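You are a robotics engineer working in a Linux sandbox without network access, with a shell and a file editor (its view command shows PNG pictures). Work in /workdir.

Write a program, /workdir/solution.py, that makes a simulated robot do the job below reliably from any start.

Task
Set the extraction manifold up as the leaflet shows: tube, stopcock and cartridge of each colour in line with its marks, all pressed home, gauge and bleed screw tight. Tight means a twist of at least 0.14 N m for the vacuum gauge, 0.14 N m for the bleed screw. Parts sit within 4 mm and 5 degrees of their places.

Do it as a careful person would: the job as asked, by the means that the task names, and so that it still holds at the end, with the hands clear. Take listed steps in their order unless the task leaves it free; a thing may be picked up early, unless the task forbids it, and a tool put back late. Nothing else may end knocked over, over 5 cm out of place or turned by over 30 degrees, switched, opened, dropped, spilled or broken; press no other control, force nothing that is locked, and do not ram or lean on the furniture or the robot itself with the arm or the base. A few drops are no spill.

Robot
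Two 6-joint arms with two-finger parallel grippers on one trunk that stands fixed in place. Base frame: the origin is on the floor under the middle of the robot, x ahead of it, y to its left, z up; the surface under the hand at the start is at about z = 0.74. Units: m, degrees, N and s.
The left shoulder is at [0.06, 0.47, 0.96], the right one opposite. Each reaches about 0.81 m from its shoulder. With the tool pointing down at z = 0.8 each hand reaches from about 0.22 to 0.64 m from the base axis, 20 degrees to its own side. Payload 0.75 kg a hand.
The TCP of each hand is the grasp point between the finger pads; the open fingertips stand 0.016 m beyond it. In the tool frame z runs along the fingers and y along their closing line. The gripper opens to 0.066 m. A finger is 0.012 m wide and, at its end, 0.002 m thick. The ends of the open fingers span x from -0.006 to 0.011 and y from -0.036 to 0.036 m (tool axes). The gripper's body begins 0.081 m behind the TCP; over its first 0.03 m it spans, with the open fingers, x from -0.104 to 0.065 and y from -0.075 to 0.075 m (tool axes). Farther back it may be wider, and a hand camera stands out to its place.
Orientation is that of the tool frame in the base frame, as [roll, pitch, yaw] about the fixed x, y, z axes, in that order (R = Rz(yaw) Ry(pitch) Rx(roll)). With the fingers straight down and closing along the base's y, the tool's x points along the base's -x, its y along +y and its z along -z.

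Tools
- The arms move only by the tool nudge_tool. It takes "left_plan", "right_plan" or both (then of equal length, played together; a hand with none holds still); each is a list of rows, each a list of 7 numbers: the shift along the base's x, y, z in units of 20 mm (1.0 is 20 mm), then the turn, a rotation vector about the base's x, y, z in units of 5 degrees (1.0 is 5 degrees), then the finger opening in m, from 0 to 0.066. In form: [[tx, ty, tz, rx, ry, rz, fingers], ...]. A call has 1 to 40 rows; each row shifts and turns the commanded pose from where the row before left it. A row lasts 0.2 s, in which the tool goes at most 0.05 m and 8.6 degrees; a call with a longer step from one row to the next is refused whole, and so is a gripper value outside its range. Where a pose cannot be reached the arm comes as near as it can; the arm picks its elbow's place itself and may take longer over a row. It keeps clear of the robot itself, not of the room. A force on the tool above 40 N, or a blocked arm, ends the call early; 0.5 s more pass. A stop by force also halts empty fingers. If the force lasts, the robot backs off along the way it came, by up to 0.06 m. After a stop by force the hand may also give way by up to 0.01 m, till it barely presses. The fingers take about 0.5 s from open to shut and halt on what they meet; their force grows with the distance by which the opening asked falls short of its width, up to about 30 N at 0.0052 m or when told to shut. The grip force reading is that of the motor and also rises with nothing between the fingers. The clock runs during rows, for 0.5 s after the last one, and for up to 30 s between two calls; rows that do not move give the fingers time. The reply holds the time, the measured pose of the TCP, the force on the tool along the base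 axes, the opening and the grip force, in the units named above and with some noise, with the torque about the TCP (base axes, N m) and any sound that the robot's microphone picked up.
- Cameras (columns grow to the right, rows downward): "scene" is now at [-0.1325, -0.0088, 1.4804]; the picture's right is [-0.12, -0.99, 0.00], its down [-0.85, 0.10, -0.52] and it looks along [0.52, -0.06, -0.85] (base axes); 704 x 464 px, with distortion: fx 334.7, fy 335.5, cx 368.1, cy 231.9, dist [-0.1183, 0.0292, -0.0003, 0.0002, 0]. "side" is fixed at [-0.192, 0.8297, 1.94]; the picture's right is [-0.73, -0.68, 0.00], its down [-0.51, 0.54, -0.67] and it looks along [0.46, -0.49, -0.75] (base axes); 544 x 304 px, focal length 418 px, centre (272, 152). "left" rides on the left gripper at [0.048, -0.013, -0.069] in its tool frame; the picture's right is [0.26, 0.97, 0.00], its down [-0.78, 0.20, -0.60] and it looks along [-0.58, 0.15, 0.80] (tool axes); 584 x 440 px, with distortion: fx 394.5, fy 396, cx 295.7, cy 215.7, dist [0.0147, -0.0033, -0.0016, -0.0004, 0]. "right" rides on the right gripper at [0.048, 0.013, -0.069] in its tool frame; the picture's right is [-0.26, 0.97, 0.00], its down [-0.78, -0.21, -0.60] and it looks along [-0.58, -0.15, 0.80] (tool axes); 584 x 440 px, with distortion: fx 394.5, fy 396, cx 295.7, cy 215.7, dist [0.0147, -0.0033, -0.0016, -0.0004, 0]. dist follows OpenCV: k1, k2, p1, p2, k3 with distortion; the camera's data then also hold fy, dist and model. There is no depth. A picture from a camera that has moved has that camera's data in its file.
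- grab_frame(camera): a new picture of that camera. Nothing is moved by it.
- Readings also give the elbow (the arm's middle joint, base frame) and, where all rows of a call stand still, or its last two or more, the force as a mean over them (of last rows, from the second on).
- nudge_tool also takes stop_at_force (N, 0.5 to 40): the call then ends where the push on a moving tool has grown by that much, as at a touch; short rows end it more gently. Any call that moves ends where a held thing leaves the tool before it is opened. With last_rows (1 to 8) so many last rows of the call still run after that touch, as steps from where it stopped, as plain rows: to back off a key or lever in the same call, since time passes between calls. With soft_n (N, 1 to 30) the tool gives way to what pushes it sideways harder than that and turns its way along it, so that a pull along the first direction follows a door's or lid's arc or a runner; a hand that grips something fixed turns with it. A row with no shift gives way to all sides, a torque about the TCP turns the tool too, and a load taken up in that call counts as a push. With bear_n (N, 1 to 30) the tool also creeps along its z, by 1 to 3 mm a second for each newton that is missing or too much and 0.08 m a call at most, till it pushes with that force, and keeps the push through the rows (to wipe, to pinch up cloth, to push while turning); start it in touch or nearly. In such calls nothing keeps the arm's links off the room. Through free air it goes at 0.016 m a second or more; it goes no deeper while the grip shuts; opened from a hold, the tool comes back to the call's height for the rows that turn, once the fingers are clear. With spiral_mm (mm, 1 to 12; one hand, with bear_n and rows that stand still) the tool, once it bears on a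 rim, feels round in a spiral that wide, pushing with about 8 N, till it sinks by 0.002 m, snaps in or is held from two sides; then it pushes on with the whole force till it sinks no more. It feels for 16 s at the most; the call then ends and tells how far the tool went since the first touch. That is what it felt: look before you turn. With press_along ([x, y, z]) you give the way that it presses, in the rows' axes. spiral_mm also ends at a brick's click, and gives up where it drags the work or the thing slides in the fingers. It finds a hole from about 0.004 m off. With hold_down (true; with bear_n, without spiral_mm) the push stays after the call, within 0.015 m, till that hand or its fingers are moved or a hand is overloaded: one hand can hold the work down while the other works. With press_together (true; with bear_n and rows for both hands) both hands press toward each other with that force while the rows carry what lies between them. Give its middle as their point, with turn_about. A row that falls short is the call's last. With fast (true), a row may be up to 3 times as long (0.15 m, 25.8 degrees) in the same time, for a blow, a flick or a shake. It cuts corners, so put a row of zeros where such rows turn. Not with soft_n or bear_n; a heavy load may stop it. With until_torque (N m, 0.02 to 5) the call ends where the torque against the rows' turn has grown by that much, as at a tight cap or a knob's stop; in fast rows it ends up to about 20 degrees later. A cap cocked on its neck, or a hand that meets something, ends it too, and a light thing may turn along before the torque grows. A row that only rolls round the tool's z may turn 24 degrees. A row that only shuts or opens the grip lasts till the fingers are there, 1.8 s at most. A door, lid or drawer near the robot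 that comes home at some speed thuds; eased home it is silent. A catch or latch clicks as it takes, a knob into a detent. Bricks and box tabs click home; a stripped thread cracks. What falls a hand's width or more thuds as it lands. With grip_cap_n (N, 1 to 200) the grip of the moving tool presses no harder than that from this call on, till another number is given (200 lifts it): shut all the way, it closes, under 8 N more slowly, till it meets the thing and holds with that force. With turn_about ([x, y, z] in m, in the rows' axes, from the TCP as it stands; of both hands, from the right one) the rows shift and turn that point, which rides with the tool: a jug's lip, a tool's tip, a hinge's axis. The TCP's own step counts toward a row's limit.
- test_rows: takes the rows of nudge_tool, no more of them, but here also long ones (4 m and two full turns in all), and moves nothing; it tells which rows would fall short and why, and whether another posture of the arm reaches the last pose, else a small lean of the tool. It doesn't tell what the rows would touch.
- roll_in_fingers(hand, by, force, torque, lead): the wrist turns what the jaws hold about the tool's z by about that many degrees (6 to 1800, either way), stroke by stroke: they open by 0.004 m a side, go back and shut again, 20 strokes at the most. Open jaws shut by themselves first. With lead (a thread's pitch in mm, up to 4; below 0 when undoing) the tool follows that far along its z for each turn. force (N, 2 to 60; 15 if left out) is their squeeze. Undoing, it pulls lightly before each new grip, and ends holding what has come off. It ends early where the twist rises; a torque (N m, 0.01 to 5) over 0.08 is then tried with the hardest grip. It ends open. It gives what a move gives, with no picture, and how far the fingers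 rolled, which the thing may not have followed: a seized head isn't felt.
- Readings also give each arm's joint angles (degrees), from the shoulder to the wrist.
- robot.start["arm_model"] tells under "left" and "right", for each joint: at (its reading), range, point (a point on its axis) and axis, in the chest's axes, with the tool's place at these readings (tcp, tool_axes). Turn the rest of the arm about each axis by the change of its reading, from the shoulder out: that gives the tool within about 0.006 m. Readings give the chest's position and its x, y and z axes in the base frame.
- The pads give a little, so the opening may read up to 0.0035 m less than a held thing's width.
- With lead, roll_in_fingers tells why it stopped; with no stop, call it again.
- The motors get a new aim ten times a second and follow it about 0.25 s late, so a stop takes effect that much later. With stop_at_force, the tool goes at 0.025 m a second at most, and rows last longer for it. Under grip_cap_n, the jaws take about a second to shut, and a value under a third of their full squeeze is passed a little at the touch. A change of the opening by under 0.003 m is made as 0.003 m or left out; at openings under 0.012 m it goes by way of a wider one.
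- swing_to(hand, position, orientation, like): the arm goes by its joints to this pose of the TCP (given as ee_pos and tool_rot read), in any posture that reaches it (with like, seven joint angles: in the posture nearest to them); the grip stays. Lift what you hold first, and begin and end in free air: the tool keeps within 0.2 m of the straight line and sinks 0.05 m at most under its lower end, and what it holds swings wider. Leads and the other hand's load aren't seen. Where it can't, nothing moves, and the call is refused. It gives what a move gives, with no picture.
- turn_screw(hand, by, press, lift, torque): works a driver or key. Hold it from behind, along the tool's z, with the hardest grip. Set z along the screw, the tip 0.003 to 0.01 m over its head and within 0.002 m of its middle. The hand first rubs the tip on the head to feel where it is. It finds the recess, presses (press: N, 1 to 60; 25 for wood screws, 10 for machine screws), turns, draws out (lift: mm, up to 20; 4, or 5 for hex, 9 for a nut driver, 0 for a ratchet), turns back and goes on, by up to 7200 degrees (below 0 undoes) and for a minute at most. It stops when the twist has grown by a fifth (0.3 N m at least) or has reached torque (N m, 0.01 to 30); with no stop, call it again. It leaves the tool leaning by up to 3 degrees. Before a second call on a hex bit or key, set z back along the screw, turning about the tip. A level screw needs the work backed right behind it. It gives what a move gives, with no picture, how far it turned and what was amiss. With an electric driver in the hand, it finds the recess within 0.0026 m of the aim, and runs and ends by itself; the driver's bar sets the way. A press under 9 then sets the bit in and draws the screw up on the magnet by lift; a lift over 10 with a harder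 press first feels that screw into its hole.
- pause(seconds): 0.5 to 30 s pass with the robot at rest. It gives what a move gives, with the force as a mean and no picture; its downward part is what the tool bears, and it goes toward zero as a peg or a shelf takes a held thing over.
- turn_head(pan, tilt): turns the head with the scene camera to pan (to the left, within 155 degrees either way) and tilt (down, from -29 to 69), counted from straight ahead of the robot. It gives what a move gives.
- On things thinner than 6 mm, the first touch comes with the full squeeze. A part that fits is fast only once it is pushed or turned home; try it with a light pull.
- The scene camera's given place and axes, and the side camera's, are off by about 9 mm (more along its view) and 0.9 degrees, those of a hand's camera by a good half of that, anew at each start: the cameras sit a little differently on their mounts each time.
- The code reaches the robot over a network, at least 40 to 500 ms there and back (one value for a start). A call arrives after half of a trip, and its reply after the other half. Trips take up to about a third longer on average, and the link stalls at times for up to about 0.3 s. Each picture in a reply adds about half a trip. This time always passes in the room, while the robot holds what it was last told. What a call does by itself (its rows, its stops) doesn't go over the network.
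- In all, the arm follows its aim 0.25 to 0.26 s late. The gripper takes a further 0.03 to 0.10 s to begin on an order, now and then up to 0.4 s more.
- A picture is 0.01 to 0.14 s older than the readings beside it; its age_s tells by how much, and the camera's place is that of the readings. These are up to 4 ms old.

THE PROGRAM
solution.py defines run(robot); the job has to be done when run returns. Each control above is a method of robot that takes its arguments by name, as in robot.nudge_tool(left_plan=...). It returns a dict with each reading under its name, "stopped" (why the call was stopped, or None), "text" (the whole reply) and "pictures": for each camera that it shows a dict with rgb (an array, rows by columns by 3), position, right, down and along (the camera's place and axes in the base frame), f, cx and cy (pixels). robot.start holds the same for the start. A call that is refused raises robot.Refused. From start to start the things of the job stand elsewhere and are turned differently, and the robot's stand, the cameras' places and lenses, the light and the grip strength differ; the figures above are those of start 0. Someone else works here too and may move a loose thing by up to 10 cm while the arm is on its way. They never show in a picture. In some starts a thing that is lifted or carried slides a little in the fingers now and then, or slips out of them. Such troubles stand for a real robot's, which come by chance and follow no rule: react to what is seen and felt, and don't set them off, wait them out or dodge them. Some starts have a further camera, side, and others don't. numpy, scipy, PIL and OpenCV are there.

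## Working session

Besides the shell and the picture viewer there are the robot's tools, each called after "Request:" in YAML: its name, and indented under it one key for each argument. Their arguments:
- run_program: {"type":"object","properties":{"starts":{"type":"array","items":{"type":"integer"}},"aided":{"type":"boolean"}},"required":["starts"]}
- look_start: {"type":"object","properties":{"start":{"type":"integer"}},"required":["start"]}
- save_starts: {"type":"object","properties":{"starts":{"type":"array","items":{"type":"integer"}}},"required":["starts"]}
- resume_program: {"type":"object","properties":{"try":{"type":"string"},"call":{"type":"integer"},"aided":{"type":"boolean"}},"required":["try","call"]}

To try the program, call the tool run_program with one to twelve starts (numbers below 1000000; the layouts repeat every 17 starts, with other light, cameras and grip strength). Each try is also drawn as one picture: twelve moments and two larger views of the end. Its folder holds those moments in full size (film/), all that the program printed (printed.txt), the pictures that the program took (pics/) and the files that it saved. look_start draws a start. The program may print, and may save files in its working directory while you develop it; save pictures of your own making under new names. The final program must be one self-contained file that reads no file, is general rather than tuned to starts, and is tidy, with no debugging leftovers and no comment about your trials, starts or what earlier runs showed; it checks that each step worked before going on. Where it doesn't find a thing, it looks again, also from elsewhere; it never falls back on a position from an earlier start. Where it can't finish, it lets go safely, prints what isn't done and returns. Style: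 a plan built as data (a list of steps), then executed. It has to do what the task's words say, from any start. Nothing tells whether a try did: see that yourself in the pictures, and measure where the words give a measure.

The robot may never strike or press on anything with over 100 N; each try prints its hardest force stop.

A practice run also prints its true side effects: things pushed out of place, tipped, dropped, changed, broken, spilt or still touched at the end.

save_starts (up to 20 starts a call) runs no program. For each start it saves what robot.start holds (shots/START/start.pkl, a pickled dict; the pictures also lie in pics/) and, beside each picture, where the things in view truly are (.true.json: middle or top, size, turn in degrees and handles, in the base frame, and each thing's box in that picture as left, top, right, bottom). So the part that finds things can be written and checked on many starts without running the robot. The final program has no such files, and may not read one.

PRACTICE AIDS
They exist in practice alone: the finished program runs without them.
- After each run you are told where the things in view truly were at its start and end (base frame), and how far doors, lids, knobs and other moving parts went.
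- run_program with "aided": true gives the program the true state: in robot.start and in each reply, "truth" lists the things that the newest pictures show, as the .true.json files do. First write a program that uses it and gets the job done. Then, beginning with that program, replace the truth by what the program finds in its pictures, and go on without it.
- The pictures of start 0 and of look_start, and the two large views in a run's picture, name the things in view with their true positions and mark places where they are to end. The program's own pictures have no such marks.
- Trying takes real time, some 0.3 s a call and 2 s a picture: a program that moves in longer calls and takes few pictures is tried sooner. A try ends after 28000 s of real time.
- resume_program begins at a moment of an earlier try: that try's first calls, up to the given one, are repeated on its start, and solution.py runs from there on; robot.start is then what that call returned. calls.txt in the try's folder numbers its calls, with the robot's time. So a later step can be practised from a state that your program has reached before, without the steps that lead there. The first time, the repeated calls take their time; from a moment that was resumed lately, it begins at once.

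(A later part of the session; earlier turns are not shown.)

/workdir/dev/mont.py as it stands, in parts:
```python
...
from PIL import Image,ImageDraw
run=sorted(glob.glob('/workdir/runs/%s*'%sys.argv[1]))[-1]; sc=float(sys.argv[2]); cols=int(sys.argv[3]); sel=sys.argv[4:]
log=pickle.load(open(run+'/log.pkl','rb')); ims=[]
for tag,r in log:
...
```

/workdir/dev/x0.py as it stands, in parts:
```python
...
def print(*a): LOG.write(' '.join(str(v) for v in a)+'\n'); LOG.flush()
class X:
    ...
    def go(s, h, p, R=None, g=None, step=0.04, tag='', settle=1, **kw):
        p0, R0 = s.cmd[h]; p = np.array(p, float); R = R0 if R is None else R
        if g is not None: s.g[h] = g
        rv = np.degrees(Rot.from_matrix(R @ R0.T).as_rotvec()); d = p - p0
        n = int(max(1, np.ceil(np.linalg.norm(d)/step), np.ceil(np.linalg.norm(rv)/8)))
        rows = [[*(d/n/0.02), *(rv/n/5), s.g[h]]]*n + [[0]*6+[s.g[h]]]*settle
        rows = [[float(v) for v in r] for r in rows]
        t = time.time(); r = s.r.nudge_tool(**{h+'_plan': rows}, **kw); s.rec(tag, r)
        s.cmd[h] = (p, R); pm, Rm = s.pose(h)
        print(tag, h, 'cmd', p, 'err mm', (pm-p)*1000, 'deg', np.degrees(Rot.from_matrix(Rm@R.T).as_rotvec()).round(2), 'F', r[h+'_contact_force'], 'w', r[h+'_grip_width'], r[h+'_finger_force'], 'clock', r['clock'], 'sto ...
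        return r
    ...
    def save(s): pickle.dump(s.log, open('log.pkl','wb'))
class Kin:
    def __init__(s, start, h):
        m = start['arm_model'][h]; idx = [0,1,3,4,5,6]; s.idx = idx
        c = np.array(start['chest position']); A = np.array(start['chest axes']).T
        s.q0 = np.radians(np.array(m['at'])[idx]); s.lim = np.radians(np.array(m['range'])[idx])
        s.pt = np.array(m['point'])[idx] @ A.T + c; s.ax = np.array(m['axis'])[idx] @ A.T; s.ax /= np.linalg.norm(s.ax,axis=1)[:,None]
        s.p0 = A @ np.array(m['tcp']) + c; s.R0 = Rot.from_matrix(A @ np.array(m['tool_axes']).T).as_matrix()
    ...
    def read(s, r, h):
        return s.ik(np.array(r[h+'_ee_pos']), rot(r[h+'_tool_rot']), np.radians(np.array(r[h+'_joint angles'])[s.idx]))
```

View /tmp/a.png

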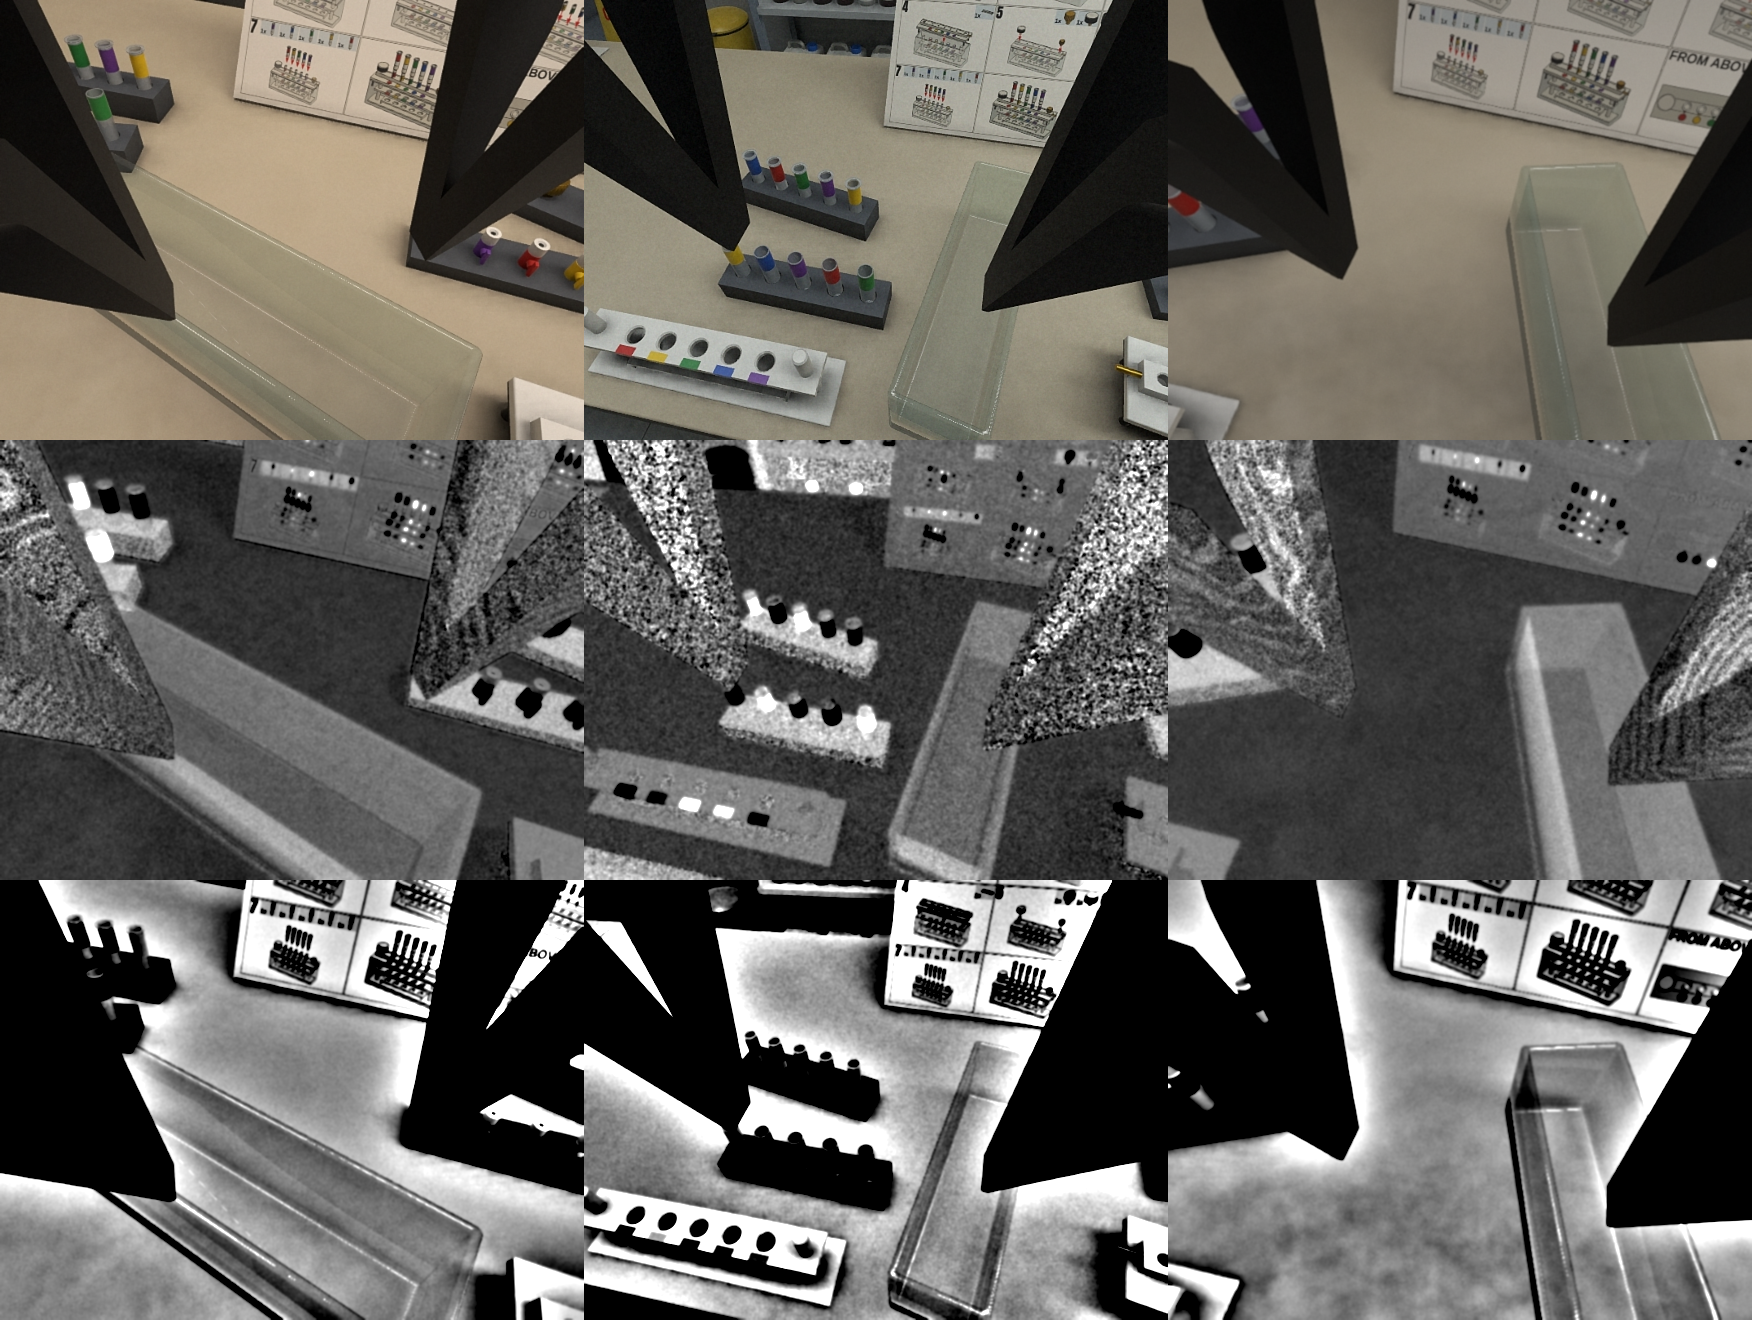

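```bash
cd /workdir/dev && cat > p1_base.py <<'EOF'
"""Sets up a vacuum extraction manifold with a two-armed robot.

The arms are soft and their readings are only roughly true, so every grasp and every insertion
is steered by the hand's own camera: solid models of the parts are fitted to the edges in its
pictures. The scene camera supplies a map of the bench, which is used to plan the grasps and to
slide the tank to where the working arm reaches it.
"""
import cv2
import numpy as np
from scipy.spatial import ConvexHull
from scipy.spatial.transform import Rotation

MM = 0.001
BENCH = 0.74
UP = np.array([0.0, 0.0, 1.0])
COLOURS = ("red", "yellow", "green", "blue", "purple")


class Trouble(Exception):
    """A step could not be done."""


# ----------------------------------------------------------------------------------------------
# Poses: 4 x 4 matrices, metres and degrees
# ----------------------------------------------------------------------------------------------

def turn(vector):
    return cv2.Rodrigues(np.asarray(vector, float))[0]


def turn_vector(matrix):
    return Rotation.from_matrix(matrix).as_rotvec()


def pose(place=(0, 0, 0), rotation=None):
    result = np.eye(4)
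    result[:3, 3] = place
    if rotation is not None:
        result[:3, :3] = rotation
    return result


def planar(x, y, yaw, z=0.0):
    return pose((x, y, z), turn(UP * np.radians(yaw)))


def lift(height):
    return pose(UP * height)


def inverse(frame):
    rotation = frame[:3, :3].T
    return pose(-rotation @ frame[:3, 3], rotation)


def apply(frame, points):
    return np.asarray(points, float) @ frame[:3, :3].T + frame[:3, 3]


def yaw_of(frame):
    return np.degrees(np.arctan2(frame[1, 0], frame[0, 0]))


def lean_of(frame):
    return np.degrees(np.arccos(np.clip(frame[2, 2], -1, 1)))


def wrap(angle):
    return (angle + 180) % 360 - 180


def unit(vectors):
    return vectors / (np.linalg.norm(vectors, axis=-1, keepdims=True) + 1e-12)


def tool_pose(place, heading, tilt=0.0):
    """The tool pointing down, then leant by tilt so that it points toward the heading."""
    leant = turn((0, -np.radians(tilt), 0)) @ np.diag([-1.0, 1.0, -1.0])
    return pose(place, turn(UP * np.radians(heading)) @ leant)


EOF
cat > p2_solids.py <<'EOF'
# ----------------------------------------------------------------------------------------------
# Solid models
# ----------------------------------------------------------------------------------------------

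# How each material looks, as a multiple of the bench's red, green and blue, and how opaque it is.
LOOKS = {
    "bench": (1.0, 1.0, 1.0, 1.0),
    "white": (1.10, 1.17, 1.33, 1.0),
    "grey": (0.60, 0.64, 0.72, 1.0),
    "dark": (0.35, 0.39, 0.48, 1.0),
    "black": (0.18, 0.19, 0.21, 1.0),
    "brass": (0.75, 0.55, 0.15, 1.0),
    "clear": (0.85, 0.93, 1.08, 0.7),
    "glass": (0.85, 1.10, 1.15, 0.17),
    "red": (0.95, 0.28, 0.30, 1.0),
    "yellow": (1.15, 0.98, 0.38, 1.0),
    "green": (0.30, 0.70, 0.42, 1.0),
    "blue": (0.30, 0.50, 1.05, 1.0),
    "purple": (0.58, 0.33, 0.98, 1.0),
}
EDGE_SPACING = 2.5 * MM


class Hull:
    """A convex solid with flat faces. trust tells how far a fit may rely on its edges."""

    def __init__(self, corners, look, trust=1.0):
        self.corners, self.look, self.trust = np.array(corners, float) * MM, look, trust
        hull = ConvexHull(self.corners)
        self.planes = hull.equations[np.unique(hull.equations.round(5), axis=0, return_index=True)[1]]
        self.lines = sorted(
            tuple(sorted(set(hull.simplices[face]) & set(hull.simplices[other])))
            for face, others in enumerate(hull.neighbors) for other in others
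            if face < other and hull.equations[face, :3] @ hull.equations[other, :3] < 0.95)

    def edges(self):
        points, tangents = [], []
        for first, second in self.lines:
            start, span = self.corners[first], self.corners[second] - self.corners[first]
            count = int(np.linalg.norm(span) / EDGE_SPACING - 0.33)
            points.append(start + np.outer((np.arange(count) + 1) / (count + 1), span))
            tangents.append(np.tile(unit(span), (count, 1)))
        return np.vstack(points), np.vstack(tangents)


class Cylinder:
    """An upright cylinder; one of no height is a printed disc or the mouth of a hole."""

    def __init__(self, x, y, diameter, bottom, top, look, trust=1.0):
        self.flat = top == bottom
        top += 0.05 * self.flat
        self.shape = np.array([x, y, diameter / 2, bottom, top]) * MM
        self.look, self.trust = look, trust
        x, y, radius = x * MM, y * MM, diameter / 2 * MM
        self.corners = np.array([(x + radius * np.cos(a), y + radius * np.sin(a), z * MM)
                                 for a in np.arange(8) * np.pi / 4 for z in (bottom, top)])

    def edges(self):
        x, y, radius, bottom, top = self.shape
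        count = 24 if radius > 5.3 * MM else 12
        angles = np.arange(count) * 2 * np.pi / count
        outward = np.column_stack([np.cos(angles), np.sin(angles), 0 * angles])
        heights = (top,) if self.flat else (bottom, top)
        return (np.vstack([(x, y, z) + radius * outward for z in heights]),
                np.vstack([np.cross(UP, outward)] * len(heights)))

    def outline(self, eye):
        """Points on the two lines that bound the cylinder as seen from the eye."""
        x, y, radius, bottom, top = self.shape
        count = int((top - bottom) / (1.5 * MM) - 0.33)
        toward = np.arctan2(eye[1] - y, eye[0] - x)
        spread = np.arccos(min(1.0, radius / (np.hypot(eye[0] - x, eye[1] - y) + 1e-9)))
        return np.array([(x + radius * np.cos(a), y + radius * np.sin(a), z)
                         for a in (toward - spread, toward + spread)
                         for z in np.linspace(bottom, top, max(count, 0) + 2)[1:-1]]).reshape(-1, 3)


def box(xs, ys, zs, look, trust=1.0):
    """A box between the given limits in mm; a single number stands for a width about zero."""
    xs, ys, zs = [(-v / 2, v / 2) if np.isscalar(v) else v for v in (xs, ys, zs)]
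    return Hull([(x, y, z) for x in xs for y in ys for z in zs], look, trust)


class Model:
    """Solids that are fixed to one another."""

    def __init__(self, solids):
        self.solids = solids
        self.rounds = [s for s in solids if isinstance(s, Cylinder)]
        hulls = [s for s in solids if isinstance(s, Hull)]
        self.shapes = np.array([s.shape for s in self.rounds]).reshape(-1, 5)
        most = max([len(s.planes) for s in hulls], default=1)
        self.planes = np.array([np.resize(s.planes, (most, 4)) for s in hulls]).reshape(-1, most, 4)
        self.looks = np.array([LOOKS[s.look] for s in self.rounds + hulls])
        self.corners = np.vstack([s.corners for s in solids])
        self.fixed_edges = [(*s.edges(), s) for s in solids if s.trust]

    def edges(self, eye):
        """Points, tangents, trust and glassiness of all edges that may show from the eye."""
        found = list(self.fixed_edges)
        for solid in self.rounds:
            if solid.trust:
                points = solid.outline(eye)
                found.append((points, np.tile(UP, (len(points), 1)), solid))
        counts = [len(f[0]) for f in found]
        return (np.vstack([f[0] for f in found]), np.vstack([f[1] for f in found]),
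                np.repeat([f[2].trust for f in found], counts),
                np.repeat([f[2].look == "glass" for f in found], counts))

    def hits(self, eye, rays):
        """Distance to each solid along each ray (infinite for a miss), and whether it is hit from above."""
        with np.errstate(divide="ignore", invalid="ignore"):
            offset = eye[:2] - self.shapes[:, :2]
            flat = (rays[:, :2] ** 2).sum(1)[:, None] + 1e-12
            half = rays[:, :2] @ offset.T
            root = np.sqrt(half ** 2 - flat * ((offset ** 2).sum(1) - self.shapes[:, 2] ** 2))
            low, high = [(self.shapes[:, k] - eye[2]) / rays[:, 2:] for k in (3, 4)]
            side, cap = (-half - root) / flat, np.minimum(low, high)
            enter, leave = np.maximum(side, cap), np.minimum((-half + root) / flat, np.maximum(low, high))
            round_hits = np.where((enter < leave) & (enter > 0), enter, np.inf)
            round_tops = (cap > side) & (rays[:, 2:] < 0)
            slope = (rays @ self.planes[..., :3].reshape(-1, 3).T).reshape(len(rays), *self.planes.shape[:2])
            reach = -(self.planes[..., :3] @ eye + self.planes[..., 3]) / slope
            entries = np.where(slope < 0, reach, -np.inf)
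            enter, leave = entries.max(2), np.where(slope > 0, reach, np.inf).min(2)
            hull_hits = np.where((enter < leave) & (enter > 0), enter, np.inf)
            hull_tops = self.planes[np.arange(len(self.planes)), entries.argmax(2), 2] > 0.8
        return np.hstack([round_hits, hull_hits]), np.hstack([round_tops, hull_tops])


def trace(scene, eye, rays, reach=None):
    """The colour that each ray meets in a scene of (model, pose) pairs, and how much light gets
    as far as reach."""
    distances, tops, looks = [], [], []
    for model, frame in scene:
        distance, top = model.hits(apply(inverse(frame), eye), rays @ frame[:3, :3])
        met = np.isfinite(distance).any(0)
        distances.append(distance[:, met])
        tops.append(top[:, met])
        looks.append(model.looks[met])
    distances, tops, looks = np.hstack(distances), np.hstack(tops), np.vstack(looks)
    order = np.argsort(distances, 1)[:, :7]
    distances, tops = np.take_along_axis(distances, order, 1), np.take_along_axis(tops, order, 1)
    glass = looks[order, 3] < 0.3
    opacity = looks[order, 3] * np.isfinite(distances) * np.where(glass & ~tops, 1.6, 1.0)
    colours = looks[order, :3] * np.where(tops | glass, 1.0, 0.72)[..., None]
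    through = np.cumprod(np.column_stack([np.ones(len(rays)), 1 - opacity]), 1)
    colour = (colours * (opacity * through[:, :-1])[..., None]).sum(1) + through[:, -1:]
    if reach is None:
        return colour
    return colour, np.prod(1 - opacity * (distances < reach[:, None] - 0.4 * MM), 1)


EOF
cat > p3_vision.py <<'EOF'
# ----------------------------------------------------------------------------------------------
# Pictures, and fitting models to them
# ----------------------------------------------------------------------------------------------

def tones(colours):
    """Brightness, green against red and blue against green, as logarithms."""
    logs = np.log(np.maximum(colours, 0) + 0.08)
    return np.stack([np.log(np.maximum(colours.mean(-1), 0) + 0.08),
                     logs[..., 1] - logs[..., 0], logs[..., 2] - logs[..., 1]], -1)


def bench_colour(pixels):
    """The commonest warm, bright colour among the pixels."""
    pixels = pixels.reshape(-1, 3)
    level = pixels.mean(1)
    pixels = pixels[(level > 0.55 * np.percentile(level, 90)) & (pixels.max(1) < 252)] + 1
    casts = np.log(pixels[:, 1:] / pixels[:, :2])
    counts, reds, blues = np.histogram2d(*casts.T, bins=100, range=[(-0.6, 0.4)] * 2)
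    counts = cv2.GaussianBlur(counts, (0, 0), 1.2)
    peaks = np.argwhere((counts == cv2.dilate(counts, np.ones((5, 5)))) & (counts > 0.25 * counts.max()))
    red, blue = peaks[np.argmin(peaks.sum(1))]
    near = np.hypot(casts[:, 0] - reds[red] - 0.005, casts[:, 1] - blues[blue] - 0.005) < 0.03
    return np.median(pixels[near], 0)


class Picture:
    """A picture with its lens and the camera's pose; colours are multiples of the bench's."""

    def __init__(self, data, frame=None, bench=None):
        axes = np.column_stack([data["right"], data["down"], data["along"]])
        self.frame = pose(data["position"], Rotation.from_matrix(axes).as_matrix()) if frame is None else frame
        self.focal = np.array([data["f"], data.get("fy", data["f"])])
        self.centre = np.array([data["cx"], data["cy"]])
        self.distortion = np.array(data.get("dist", np.zeros(5)), float)
        rgb = np.asarray(data["rgb"], np.float32)
        self.size = np.array(rgb.shape[1::-1])
        small = cv2.blur(rgb, (3, 3))[::3, ::3].reshape(-1, 3)
        self.bench = bench_colour(small) if bench is None else bench
        ratios = small / self.bench
        bare = (np.abs(tones(ratios)[:, 1:]).max(1) < 0.035) & (ratios.mean(1) > 0.5)
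        level = np.median(ratios[bare]) if bare.mean() > 0.04 else np.percentile(ratios.mean(1), 90) / 1.1
        self.colours = (rgb / (self.bench * level)).astype(np.float32)

    @property
    def eye(self):
        return self.frame[:3, 3]

    def project(self, points):
        """Pixels of points; those behind or far beside the camera land far outside the picture."""
        seen = (points - self.eye) @ self.frame[:3, :3]
        depth = np.maximum(seen[..., 2], 1e-6)
        x, y = np.clip(seen[..., 0] / depth, -9, 9), np.clip(seen[..., 1] / depth, -9, 9)
        k1, k2, p1, p2, k3 = self.distortion
        square = np.minimum(x * x + y * y, 2.5)
        radial = 1 + square * (k1 + square * (k2 + square * k3))
        bent = np.stack([x * radial + 2 * p1 * x * y + p2 * (square + 2 * x * x),
                         y * radial + 2 * p2 * x * y + p1 * (square + 2 * y * y)], -1)
        return bent * self.focal + self.centre - 0.5

    def rays(self, pixels):
        lens = np.array([[self.focal[0], 0, self.centre[0]], [0, self.focal[1], self.centre[1]], [0, 0, 1]])
        flat = cv2.undistortPoints(np.asarray(pixels, float).reshape(-1, 1, 2) + 0.5, lens, self.distortion)
        return unit(np.column_stack([flat[:, 0], np.ones(len(flat))])) @ self.frame[:3, :3].T

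    def shows(self, pixels, margin=0):
        return ((pixels > margin) & (pixels < self.size - 1 - margin)).all(-1)

    def sample(self, pixels, image=None):
        pixels = pixels.astype(np.float32)
        return cv2.remap(self.colours if image is None else image, pixels[..., 0], pixels[..., 1],
                         cv2.INTER_LINEAR, borderMode=cv2.BORDER_REPLICATE)


class Matches:
    """The edges of a model that should show in a picture, and where they are found in it."""

    def __init__(self, picture, model, frame, others, search):
        self.picture = picture
        points, tangents, trust, glass = model.edges(apply(inverse(frame), picture.eye))
        placed = apply(frame, points)
        pixels = picture.project(placed)
        along = picture.project(placed + tangents @ frame[:3, :3].T * MM) - pixels
        scale = np.linalg.norm(along, axis=1)
        stride = np.ceil(3.0 / (scale * EDGE_SPACING / MM + 1e-6)).clip(1, 99).astype(int)
        index = np.flatnonzero(picture.shows(pixels, 5) & (np.arange(len(points)) % stride == 0))
        self.count = 0
        if len(index):
            index, sides = self._showing(index, placed, pixels, unit(along), glass, [(model, frame)] + others)
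            self.count = len(index)
        self.index, self.points, self.trust = index, points[index], trust[index]
        self.normals = unit(along[index]) @ np.array([[0.0, 1.0], [-1.0, 0.0]])
        self.found, self.quality = pixels[index], np.zeros(self.count)
        if self.count:
            shift, self.quality = self._search(pixels[index], sides, glass[index], search)
            self.found = pixels[index] + shift[:, None] * self.normals

    def _showing(self, index, placed, pixels, along, glass, scene):
        """Keeps the edge points that are in sight and have a clear, lone step of colour."""
        picture = self.picture
        away = placed[index] - picture.eye
        reach = np.linalg.norm(away, axis=1)
        index = index[trace(scene, picture.eye, away / reach[:, None], reach)[1] > 0.4]
        if not len(index):
            return index, None
        normals = along[index] @ np.array([[0.0, 1.0], [-1.0, 0.0]])
        probes = pixels[index, None] + np.array([-2.2, -0.5, 0.5, 2.2])[:, None] * normals[:, None]
        sides = tones(trace(scene, picture.eye, picture.rays(probes))).reshape(-1, 4, 3)
        weights = np.array([1.0, 4.0, 3.0])
        step = np.linalg.norm((sides[:, 2] - sides[:, 1]) * weights, axis=1)
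        clutter = sum(np.linalg.norm((sides[:, a] - sides[:, b]) * weights, axis=1) for a, b in ((0, 1), (2, 3)))
        keep = (step > 0.12) & (clutter < 0.4 * step)
        return index[keep], sides[keep, 1:3]

    def _search(self, pixels, sides, glass, search):
        """Looks along each normal for the step that is most like the expected one."""
        offsets = np.arange(-search - 4, search + 5)
        along = self.normals @ np.array([[0.0, 1.0], [-1.0, 0.0]])
        line = pixels[:, None] + offsets[:, None] * self.normals[:, None]
        spread = np.where(glass, 2.0, 1.0)[:, None, None] * along[:, None]
        profile = np.mean([self.picture.sample(line + k * spread) for k in (-1.5, -0.5, 0.5, 1.5)], 0)
        profile = cv2.sepFilter2D(profile, -1, np.array([0.25, 0.5, 0.25]), np.ones(1))
        shades, expected = tones(profile), sides[:, 1] - sides[:, 0]
        tint = cv2.sepFilter2D(shades[..., 1], -1, np.array([-1.0, -1.0, 0, 1.0, 1.0]), np.ones(1))
        strength = np.where(glass[:, None], (tint * np.sign(expected[:, 1:2]))[:, 1:-1],
                            np.linalg.norm(profile[:, 2:] - profile[:, :-2], axis=2))[:, 2:-2]
        before, peak, after = strength[:, :-2], strength[:, 1:-1], strength[:, 2:]
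        left, right = shades[:, 2:-6], shades[:, 6:-2]
        size = np.linalg.norm(expected[:, 1:], axis=1, keepdims=True)
        slack = np.column_stack([0.22 + 0.4 * np.abs(expected[:, 0]), 0.02 + 0.4 * size, 0.03 + 0.4 * size])
        cost = (((right - left - 0.85 * expected[:, None]) / slack[:, None]) ** 2).sum(2)
        for seen, side in ((left, sides[:, 0]), (right, sides[:, 1])):
            vivid = np.linalg.norm(side[:, 1:], axis=1, keepdims=True)
            slack = np.array([0.6, 0.05, 0.07]) + np.array([0, 0.45, 0.45]) * (vivid + 0.3 * size)
            cost += np.minimum((((seen - side[:, None]) / slack[:, None]) ** 2).sum(2), 5)
        faint = np.where(glass, 0.03, 0.05)[:, None]
        quality = np.exp(-cost / 6) * np.maximum(peak, 0) ** 2 / (peak ** 2 + faint ** 2)
        quality *= (peak >= before) & (peak > after)
        best = np.argmax(quality * np.exp(-0.5 * (offsets[4:-4] / search) ** 2), 1)
        rows = np.arange(len(best))
        before, peak, after = before[rows, best], peak[rows, best], after[rows, best]
        within = (0.5 * (after - before) / np.maximum(2 * peak - before - after, 1e-6)).clip(-0.5, 0.5)
        return offsets[4:-4][best] + within, quality[rows, best]

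    def misfit(self, frame, points=None):
        """How many pixels each model point lies off its edge."""
        pixels = self.picture.project(apply(frame, self.points if points is None else points))
        return ((pixels - self.found) * self.normals).sum(1)

    def support(self, frame):
        """The share of the expected edges that lie where the model puts them."""
        agrees = (np.abs(self.misfit(frame)) < 1.3) & (self.quality > 0.15)
        return (agrees * self.trust).sum() / (self.trust.sum() + 5)


class Fit:
    """The pose of a model that best explains the edges in one or more views.

    A view is (picture, model, other things in it). The pose may leave the guess by about
    slack = (mm along x, y, z, degrees about x, y, z), in the model's axes and about the pivot.
    """

    def __init__(self, views, guess, slack, pivot=(0, 0, 0), searches=(12, 6, 3)):
        self.guess, self.pivot = guess, np.asarray(pivot, float)
        self.stiffness = np.diag(1 / np.r_[np.array(slack[:3]) * MM, np.radians(slack[3:])] ** 2)
        self.change = np.zeros(6)
        for search in searches:
            self.matches = [Matches(p, model, self.frame, others, search) for p, model, others in views]
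            for tolerance in np.geomspace(search * 0.7, max(search * 0.25, 0.7), 4):
                self._improve(tolerance)
        self.count = sum(m.count for m in self.matches)
        self.support = sum(m.support(self.frame) * m.count for m in self.matches) / max(self.count, 1)

    def _moved(self, change):
        rotation = turn(change[3:])
        return self.guess @ pose(self.pivot + change[:3] - rotation @ self.pivot, rotation)

    @property
    def frame(self):
        return self._moved(self.change)

    def _improve(self, tolerance):
        def misfit(change):
            return np.concatenate([m.misfit(self._moved(change)) for m in self.matches])

        errors = misfit(self.change)
        slopes = np.column_stack([(misfit(self.change + 1e-6 * axis) - errors) / 1e-6 for axis in np.eye(6)])
        weights = np.concatenate([m.quality * m.trust for m in self.matches])
        weights = weights / (1 + (errors / tolerance) ** 2) ** 2 / (2 * tolerance) ** 2
        self.information = slopes.T @ (slopes * weights[:, None]) + self.stiffness
        self.change = self.change - np.linalg.solve(
            self.information, slopes.T @ (weights * errors) + self.stiffness @ self.change)

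    @property
    def doubt(self):
        """How far the pivot may be off, in metres."""
        return np.sqrt(np.trace(np.linalg.inv(self.information)[:3, :3]))


EOF
cat > dv.py <<'EOF'
import pickle,glob,json,sys,time,numpy as np,cv2
from PIL import Image
np.set_printoptions(precision=3,suppress=True,linewidth=180)
def load(*parts,g=None):
    for p in parts: exec(compile(open('/workdir/dev/'+p).read(),p,'exec'),g)
def rundir(n): return sorted(glob.glob('/workdir/runs/%s*'%n))[-1]
def pics(n):
    out={}
    for t,r in pickle.load(open(rundir(n)+'/log.pkl','rb')):
        for c,p in r.get('pictures',{}).items(): out[t]=(c,p,r)
    return out
def overlay(pic,ms,frames,sc=2,flip=True,tag=''):
    im=np.clip(pic.colours*pic.bench*(170/pic.bench.mean()),0,255).astype('uint8'); im=cv2.resize(im,None,fx=sc,fy=sc,interpolation=cv2.INTER_CUBIC)
    for m,f in zip(ms,frames):
        px=pic.project(m.points@f[:3,:3].T+f[:3,3]); e=m.misfit(f)
        for p,ee,q in zip(px,e,m.quality):
            c=(0,255,0) if abs(ee)<1.3 and q>0.15 else ((255,0,0) if q>0.15 else (0,200,255))
            cv2.circle(im,tuple(int(v) for v in ((p+0.5)*sc-0.5)*16),int(10*sc),c,-1,cv2.LINE_AA,4)
    if flip: im=np.ascontiguousarray(im[::-1,::-1])
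    cv2.putText(im,tag,(4,16),0,0.55,(255,255,0),1,cv2.LINE_AA)
    return im
def sheet(ims,cols,fn='/tmp/a.png'):
    h=max(i.shape[0] for i in ims);w=max(i.shape[1] for i in ims); M=np.zeros((h*((len(ims)+cols-1)//cols),w*cols,3),'uint8')
    for i,im in enumerate(ims): M[(i//cols)*h:(i//cols)*h+im.shape[0],(i%cols)*w:(i%cols)*w+im.shape[1]]=im
    Image.fromarray(M).save(fn)
EOF
cat > t1.py <<'EOF'
from dv import *
load('p1_base.py','p2_solids.py','p3_vision.py',g=globals())
P=pics('008'); P5=pics('005')
# fingertip corners by stereo over the openings (right hand, start 3), in the nominal tool frame
ims=[]
for tag in ['fr66','fr30','fl66','fl30']:
    c,p,r=P[tag]; im=(255*(p['rgb']/255.)**0.5).astype('uint8'); im=cv2.resize(im,None,fx=1.5,fy=1.5,interpolation=cv2.INTER_CUBIC)
    for x in range(0,584,50): cv2.putText(im,str(x),(int(x*1.5),12),0,0.4,(255,0,0)); cv2.line(im,(int(x*1.5),0),(int(x*1.5),660),(255,255,0),1)
    for y in range(0,440,50): cv2.putText(im,str(y),(0,int(y*1.5)),0,0.4,(255,0,0)); cv2.line(im,(0,int(y*1.5)),(876,int(y*1.5)),(255,255,0),1)
    ims.append(im)
sheet(ims,2)
EOF
python3 t1.py
```

```text
(no output)
```

View /tmp/a.png

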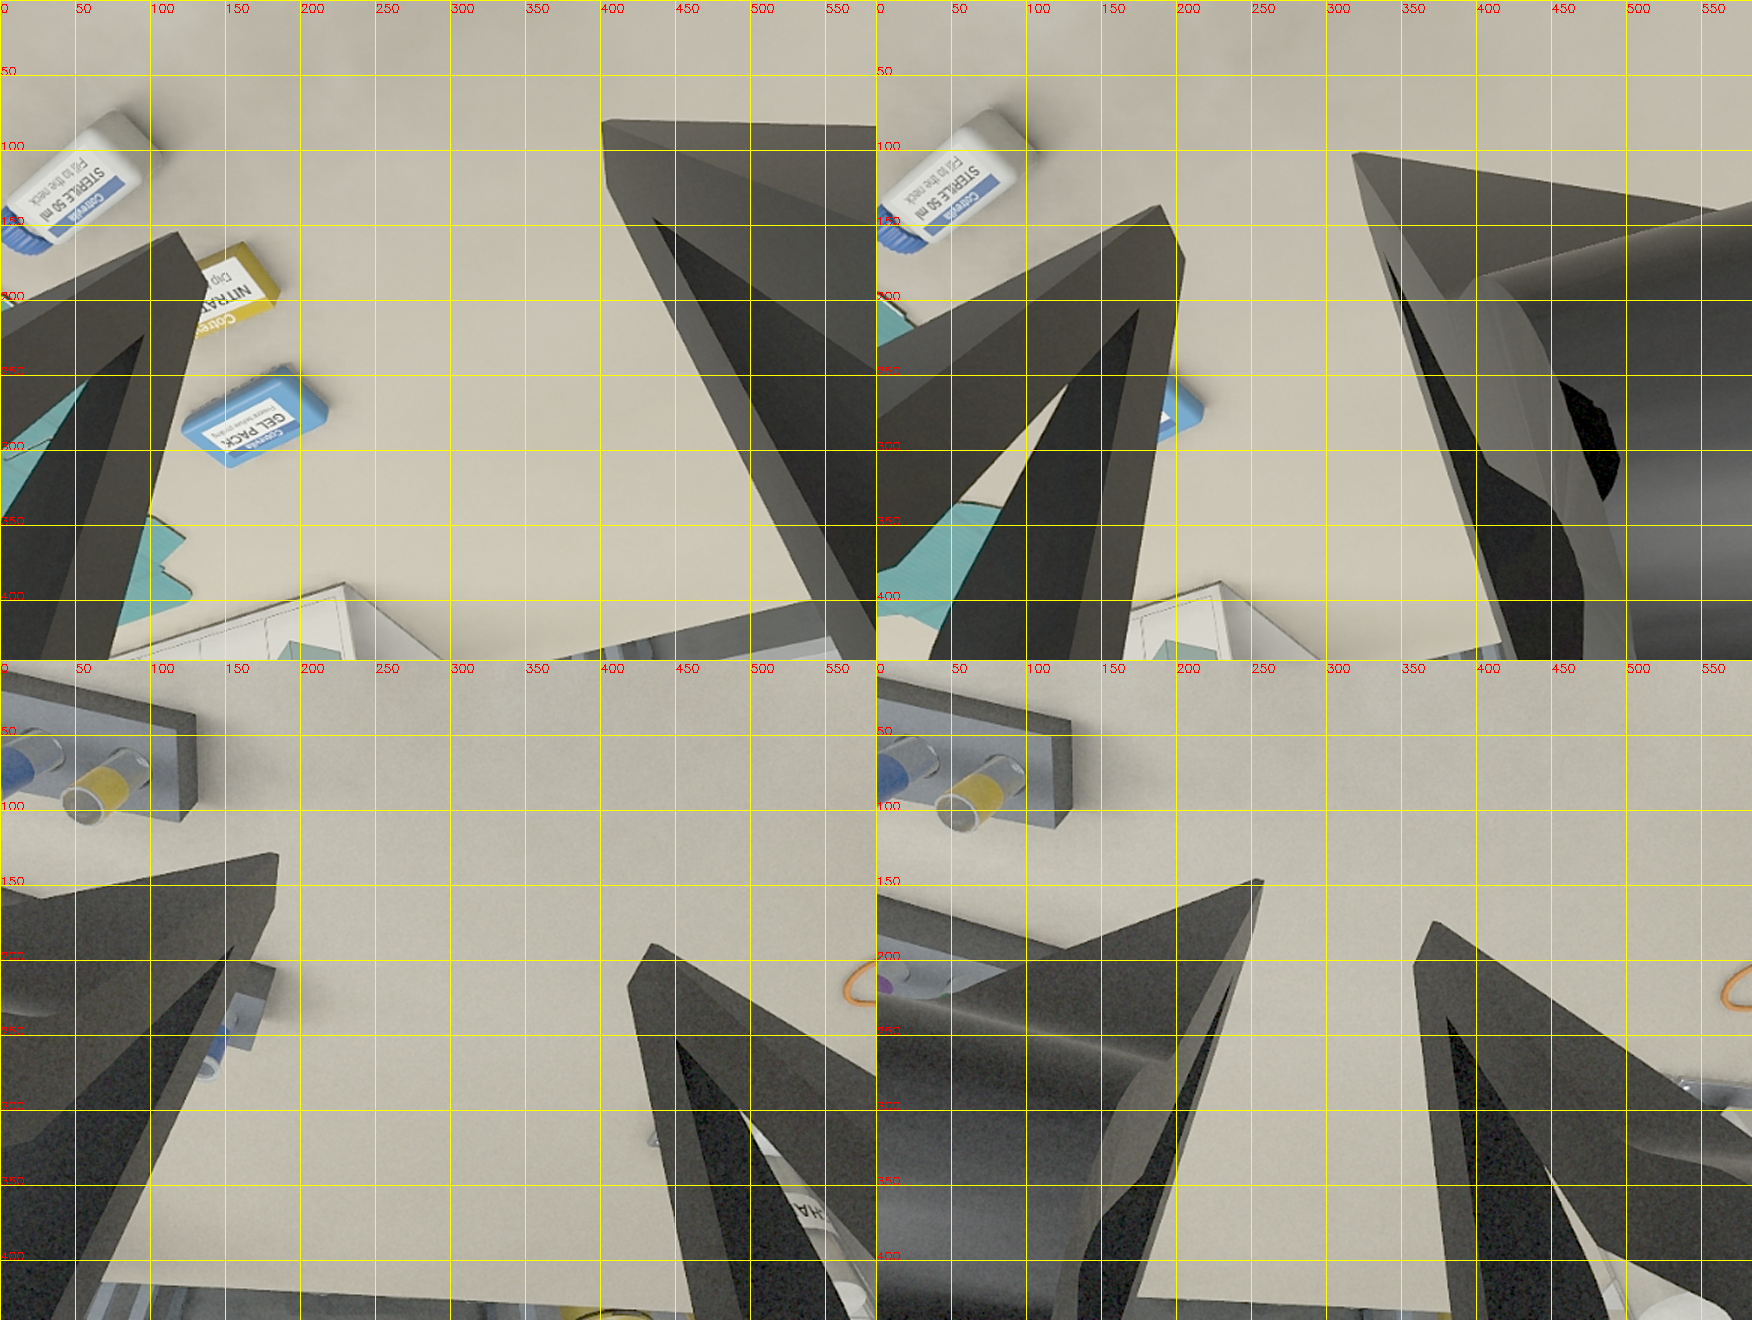

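```bash
cd /workdir/dev && cat > t2.py <<'EOF'
from dv import *
load('p1_base.py','p2_solids.py','p3_vision.py',g=globals())
P=pics('008')
def nominal(h):
    s=1 if h=='right' else -1
    al=unit(np.array([-0.578,-0.1525*s,0.802])); r=unit(np.cross([0,0,1],al))*-1; d=np.cross(al,r)
    return pose([0.048,0.013*s,-0.069],np.column_stack([r,d,al]))
print(nominal('right'))
def tri(h,obs):
    pic=Picture(P['fr66'][1],nominal(h)); A=np.zeros((3,3));b=np.zeros(3)
    for px,off in obs:
        d=pic.rays([px])[0]; M=np.eye(3)-np.outer(d,d); A+=M; b+=M@(pic.eye-[0,off*MM,0])
    return np.linalg.solve(A,b)*1000
print('R tip +x',tri('right',[((401,81),33),((317,103),15)]),tri('right',[((119,155),-33),((189,137),-15)]))
print('R tip -x',tri('right',[((404,124),33),((325,144),15)]),tri('right',[((138,190),-33),((206,173),-15)]))
print('R V',tri('right',[((435,145),33),((339,171),15)]),tri('right',[((95,223),-33),((175,205),-15)]))
print('L tip +x',tri('left',[((185,129),-33),((258,147),-15)]),tri('left',[((434,189),33),((371,174),15)]))
print('L tip -x',tri('left',[((418,217),33),((358,202),15)]))
print('L knee outer',tri('left',[((28,159),-33),((127,193),-15)]))
EOF
python3 t2.py
```

```text
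[[-0.255 -0.775 -0.578  0.048]
 [ 0.967 -0.205 -0.152  0.013]
 [-0.    -0.598  0.802 -0.069]
 [ 0.     0.     0.     1.   ]]
R tip +x [16.182 -5.528 13.943] [15.276 -6.059 15.201]
R tip -x [ 6.569 -5.88  13.505] [ 6.436 -5.047 12.886]
R V [ 9.312 -3.693 -3.639] [ 9.766 -7.12  -3.978]
L tip +x [ 1.962  4.582 20.033] [ 1.745  4.671 20.059]
L tip -x [-7.543  4.409 19.803]
L knee outer [  1.188 -17.863  -6.299]
```

```bash
cd /workdir/dev && cat > geo.py <<'EOF'
# joint fit of shape parameters and poses.  shots: list of dict(views=[(pic, build(params)->Model, others)], frame, slack, pivot)
def geofit(shots,params,free,searches=(10,6,4,3,3),sig=3.0):
    p0=dict(params)
    for search in searches:
        H=np.eye(len(free))/sig**2; g=np.array([(params[k]-p0[k])/sig**2 for k in free]); cache={}
        def mk(b,k):
            if (b,k) not in cache:
                q=dict(params)
                if k: q[k]+=1e-3
                cache[b,k]=b(q)
            return cache[b,k]
        for s in shots:
            f=Fit([(p,mk(b,None),o) for p,b,o in s['views']],s['frame'],s['slack'],s.get('pivot',(0,0,0)),searches=(search,search//2+1))
            s['fit']=f
            if not s.get('anchor'): s['frame']=f.frame
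            if f.support<0.25: continue
            e=np.concatenate([m.misfit(f.frame) for m in f.matches]); tol=max(0.8,search*0.3)
            w=np.concatenate([m.quality*m.trust for m in f.matches])/(1+(e/tol)**2)**2/4
            Jp=np.column_stack([(np.concatenate([m.misfit(f._moved(f.change+1e-6*a)) for m in f.matches])-e)/1e-6 for a in np.eye(6)])
            cols=[]
            for k in free:
                c=[]
                for (p,b,o),m in zip(s['views'],f.matches):
                    eye=apply(inverse(f.frame),p.eye); a0=mk(b,None).edges(eye)[0]; a1=mk(b,k).edges(eye)[0]
                    c.append((m.misfit(f.frame,m.points+(a1-a0)[m.index])-m.misfit(f.frame))/1e-3 if a0.shape==a1.shape and np.abs(a1-a0).max()<2e-5 and m.index.max(initial=0)<len(a0) else np.zeros(m.count))
                cols.append(np.concatenate(c))
            Js=np.column_stack(cols); A=Jp.T@(Jp*w[:,None])+f.stiffness; B=Jp.T@(Js*w[:,None]); Ai=np.linalg.inv(A)
            H+=Js.T@(Js*w[:,None])-B.T@Ai@B; g+=Js.T@(w*e)-B.T@Ai@(Jp.T@(w*e)+f.stiffness@f.change)
        d=-np.linalg.solve(H,g); sd=np.sqrt(np.diag(np.linalg.inv(H)))
        for k,v in zip(free,d): params[k]+=v
    print(' '.join('%s=%.2f(%.2f)'%(k,params[k],s) for k,s in zip(free,sd)))
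    print('support',[round(s['fit'].support,2) for s in shots])
def nominal(h):
    s=1 if h=='right' else -1
    al=unit(np.array([-0.578,-0.1525*s,0.802])); r=unit(np.cross([0,0,1],al))*-1; d=np.cross(al,r)
    return pose([0.048,0.013*s,-0.069],np.column_stack([r,d,al]))
EOF
cat > t3.py <<'EOF'
from dv import *
load('p1_base.py','p2_solids.py','p3_vision.py','geo.py',g=globals())
P=pics('008')
def fing(w):
    def b(q):
        out=[]
        for s in(1,-1):
            h=w/2+q['y0']
            pts=[(x,s*(h+y),q['zt']) for x in(q['x0'],q['x1']) for y in(0,q['t'])]+[(x,s*(h+y),q['zt']-45) for x in(q['X0'],q['X1']) for y in(q['a'],q['T'])]
            out.append(Hull(pts,'black'))
            out.append(box((-20,38),sorted((s*(h+4),s*(h+26))),(-62,-30),'black',0))
        return Model(out)
    return b
q=dict(x0=-4.,x1=5.5,zt=16.,y0=0.,t=1.5,X0=-22.,X1=17.,a=3.,T=17.)
shots=[]
for h in('right','left'):
    shots.append(dict(views=[(Picture(P['f%s%d'%(h[0],g)][1],nominal(h)),fing(P['f%s%d'%(h[0],g)][2][h+'_grip_width']*1000),[]) for g in(66,50,40,30)],frame=np.eye(4),slack=(6,6,6,.5,.5,.5),anchor=0))
for s in range(17):
    st=pickle.load(open(f'/workdir/shots/{s}/start.pkl','rb'))
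    for h in('right','left'): shots.append(dict(views=[(Picture(st['pictures'][h],nominal(h)),fing(66),[])],frame=np.eye(4),slack=(6,6,6,.5,.5,.5)))
for s in shots:
    v=[(p,b(q),o) for p,b,o in s['views']]
    s['frame']=pose(max((Fit(v,pose((x*MM,y*MM,0)),s['slack'],searches=(40,20,10)) for x in(-6,6) for y in(-5,5)),key=lambda f:f.support).frame[:3,3]); s['anchor']=1
geofit(shots,q,['x1','y0','t','X0','X1','a','T'],searches=(16,12,8,6,4,3))
T=np.array([np.r_[s['fit'].frame[:3,3]*1000,np.degrees(turn_vector(s['fit'].frame[:3,:3]))] for s in shots]); print(T[:2],T[2:].mean(0),T[2:].std(0),T[2::2].mean(0))
sheet([overlay(s['fit'].matches[k].picture,[s['fit'].matches[k]],[s['fit'].frame],1) for s,k in[(shots[0],0),(shots[0],3),(shots[1],3),(shots[5],0),(shots[8],0),(shots[12],0)]],3)
EOF
time python3 t3.py
```

```text
x1=5.66(0.33) y0=-0.21(0.16) t=2.56(0.77) X0=-20.46(0.61) X1=14.98(0.49) a=4.58(0.26) T=21.25(1.38)
support [np.float64(0.77), np.float64(0.9), np.float64(0.49), np.float64(0.1), np.float64(0.36), np.float64(0.26), np.float64(0.36), np.float64(0.21), np.float64(0.62), np.float64(0.85), np.float64(0.76), np.float64(0.14), np.float64(0.57), np.float64(0.41), np.float64(0.65), np.float64(0.66), np.float64(0.62), np.float64(0.75), np.float64(0.57), np.float64(0.61), np.float64(0.46), np.float64(0.44), np.float64(0.77), np.float64(0.53), np.float64(0.29), np.float64(0.33), np.float64(0.93), np.float64(0.57), np.float64(0.41), np.float64(0.5), np.float64(0.93), np.float64(0.51), np.float64(0.39), np.float64(0.23), np.float64(0.43), np.float64(0.51)]
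[[10.114 -5.54  -1.822  0.115  0.213 -0.059]
 [-4.009  4.651  3.878  0.06  -0.027  0.02 ]] [ 2.63  -0.43   0.458  0.021 -0.003 -0.008] [4.41  3.764 1.917 0.095 0.093 0.116] [ 2.355 -0.08   0.552  0.033 -0.023 -0.048]
real	0m9.044s
user	0m8.775s
sys	0m0.226s
```

View /tmp/a.png

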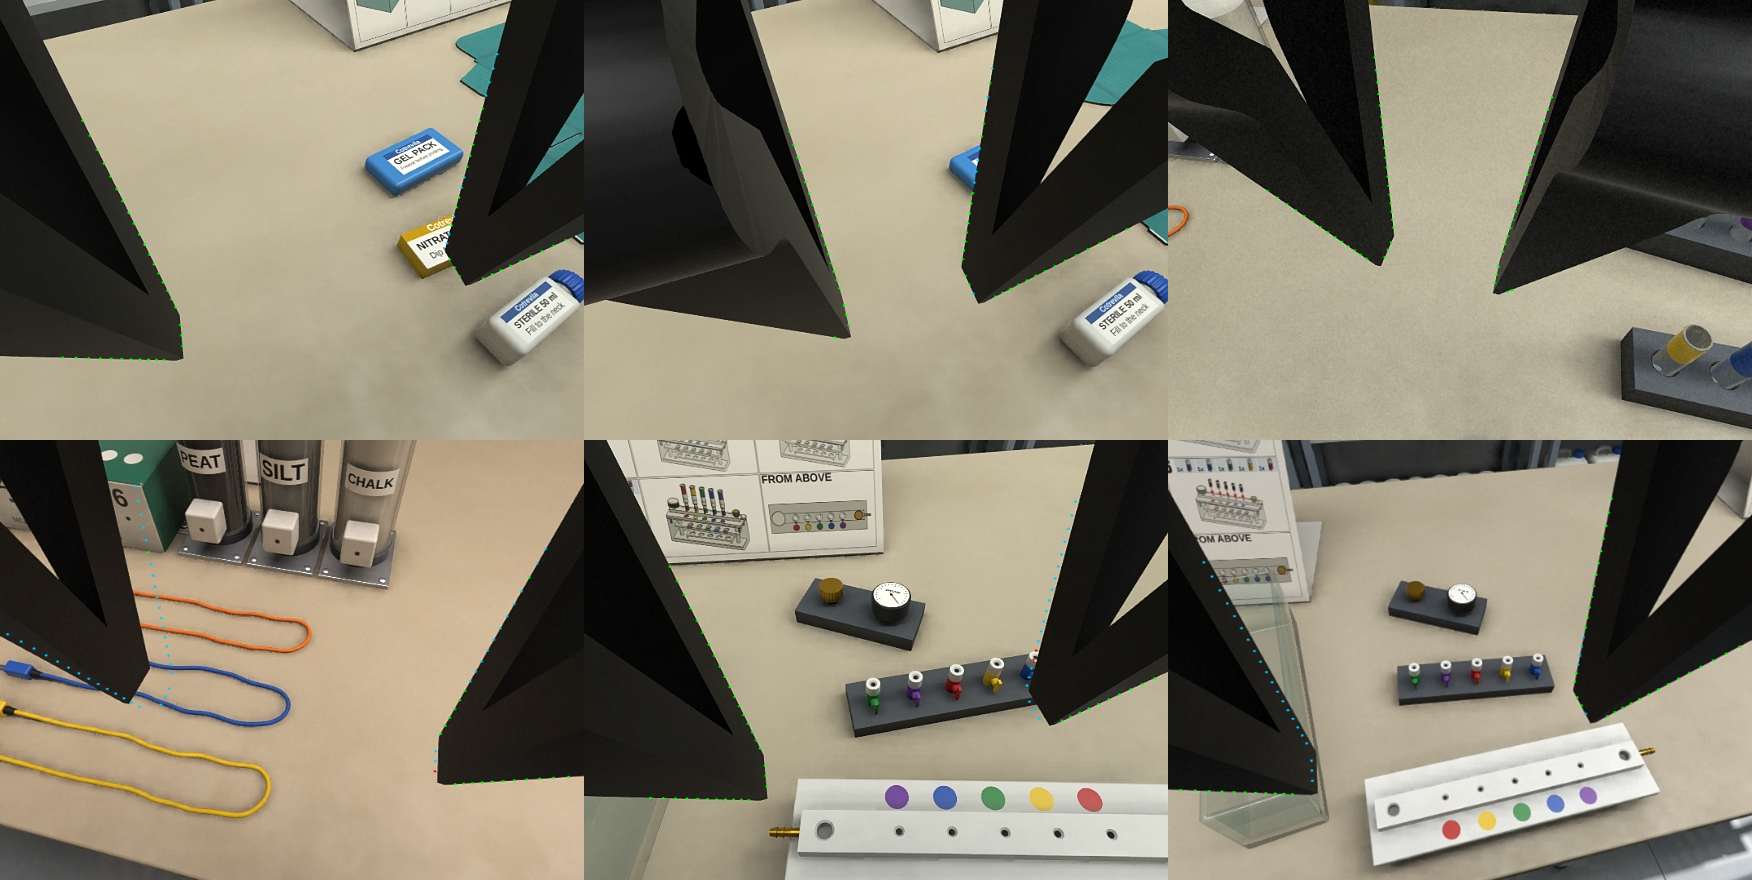

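```bash
cd /workdir/dev && sed -i 's/^EDGE_SPACING = 2.5 \* MM/EDGE_SPACING = 1.25 * MM/; s/    "brass": /    "finger": (0.11, 0.115, 0.12, 1.0),\n    "brass": /' p2_solids.py && sed -i 's/np.ceil(3.0 \/ (scale/np.ceil(4.0 \/ (scale/' p3_vision.py && python3 - <<'EOF'
s=open('t3.py').read()
s=s.replace("'black'","'finger'").replace("X0=-22.,X1=17.,a=3.,T=17.","X0=-20.5,X1=15.,a=4.6,T=20.").replace("s['frame']=pose(max(","s['frame']=(max(").replace(".frame[:3,3]); s['anchor']=1",".frame)").replace("searches=(40,20,10)","searches=(40,25,15,10,6,4)").replace("(6,6,6,.5,.5,.5)","(8,8,8,.7,.7,.7)").replace("(16,12,8,6,4,3)","(6,4,4,3,3,3,3,3)")
open('t3.py','w').write(s)
s=open('geo.py').read().replace("round(s['fit'].support,2)","round(float(s['fit'].support),2)"); open('geo.py','w').write(s)
EOF
time python3 t3.py
```

```text
x1=5.90(0.22) y0=-0.10(0.12) t=2.01(0.61) X0=-20.11(0.45) X1=15.09(0.39) a=4.47(0.21) T=21.32(1.15)
support [0.72, 0.91, 0.49, 0.3, 0.46, 0.32, 0.96, 0.72, 0.65, 0.89, 0.55, 0.26, 0.76, 0.67, 0.92, 0.73, 0.63, 0.77, 0.57, 0.69, 0.37, 0.47, 0.76, 0.51, 0.4, 0.96, 0.96, 0.71, 0.73, 0.81, 0.97, 0.59, 0.34, 0.35, 0.79, 0.66]
[[ 9.831 -5.632 -1.375  0.186  0.306 -0.113]
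 [-4.296  4.763  4.52   0.052  0.112  0.143]] [ 3.021  0.336  0.062  0.061  0.049 -0.049] [4.829 3.72  4.798 0.347 0.324 0.359] [ 2.438 -0.239  0.156  0.027 -0.011 -0.187]
real	0m14.373s
user	0m14.224s
sys	0m0.139s
```

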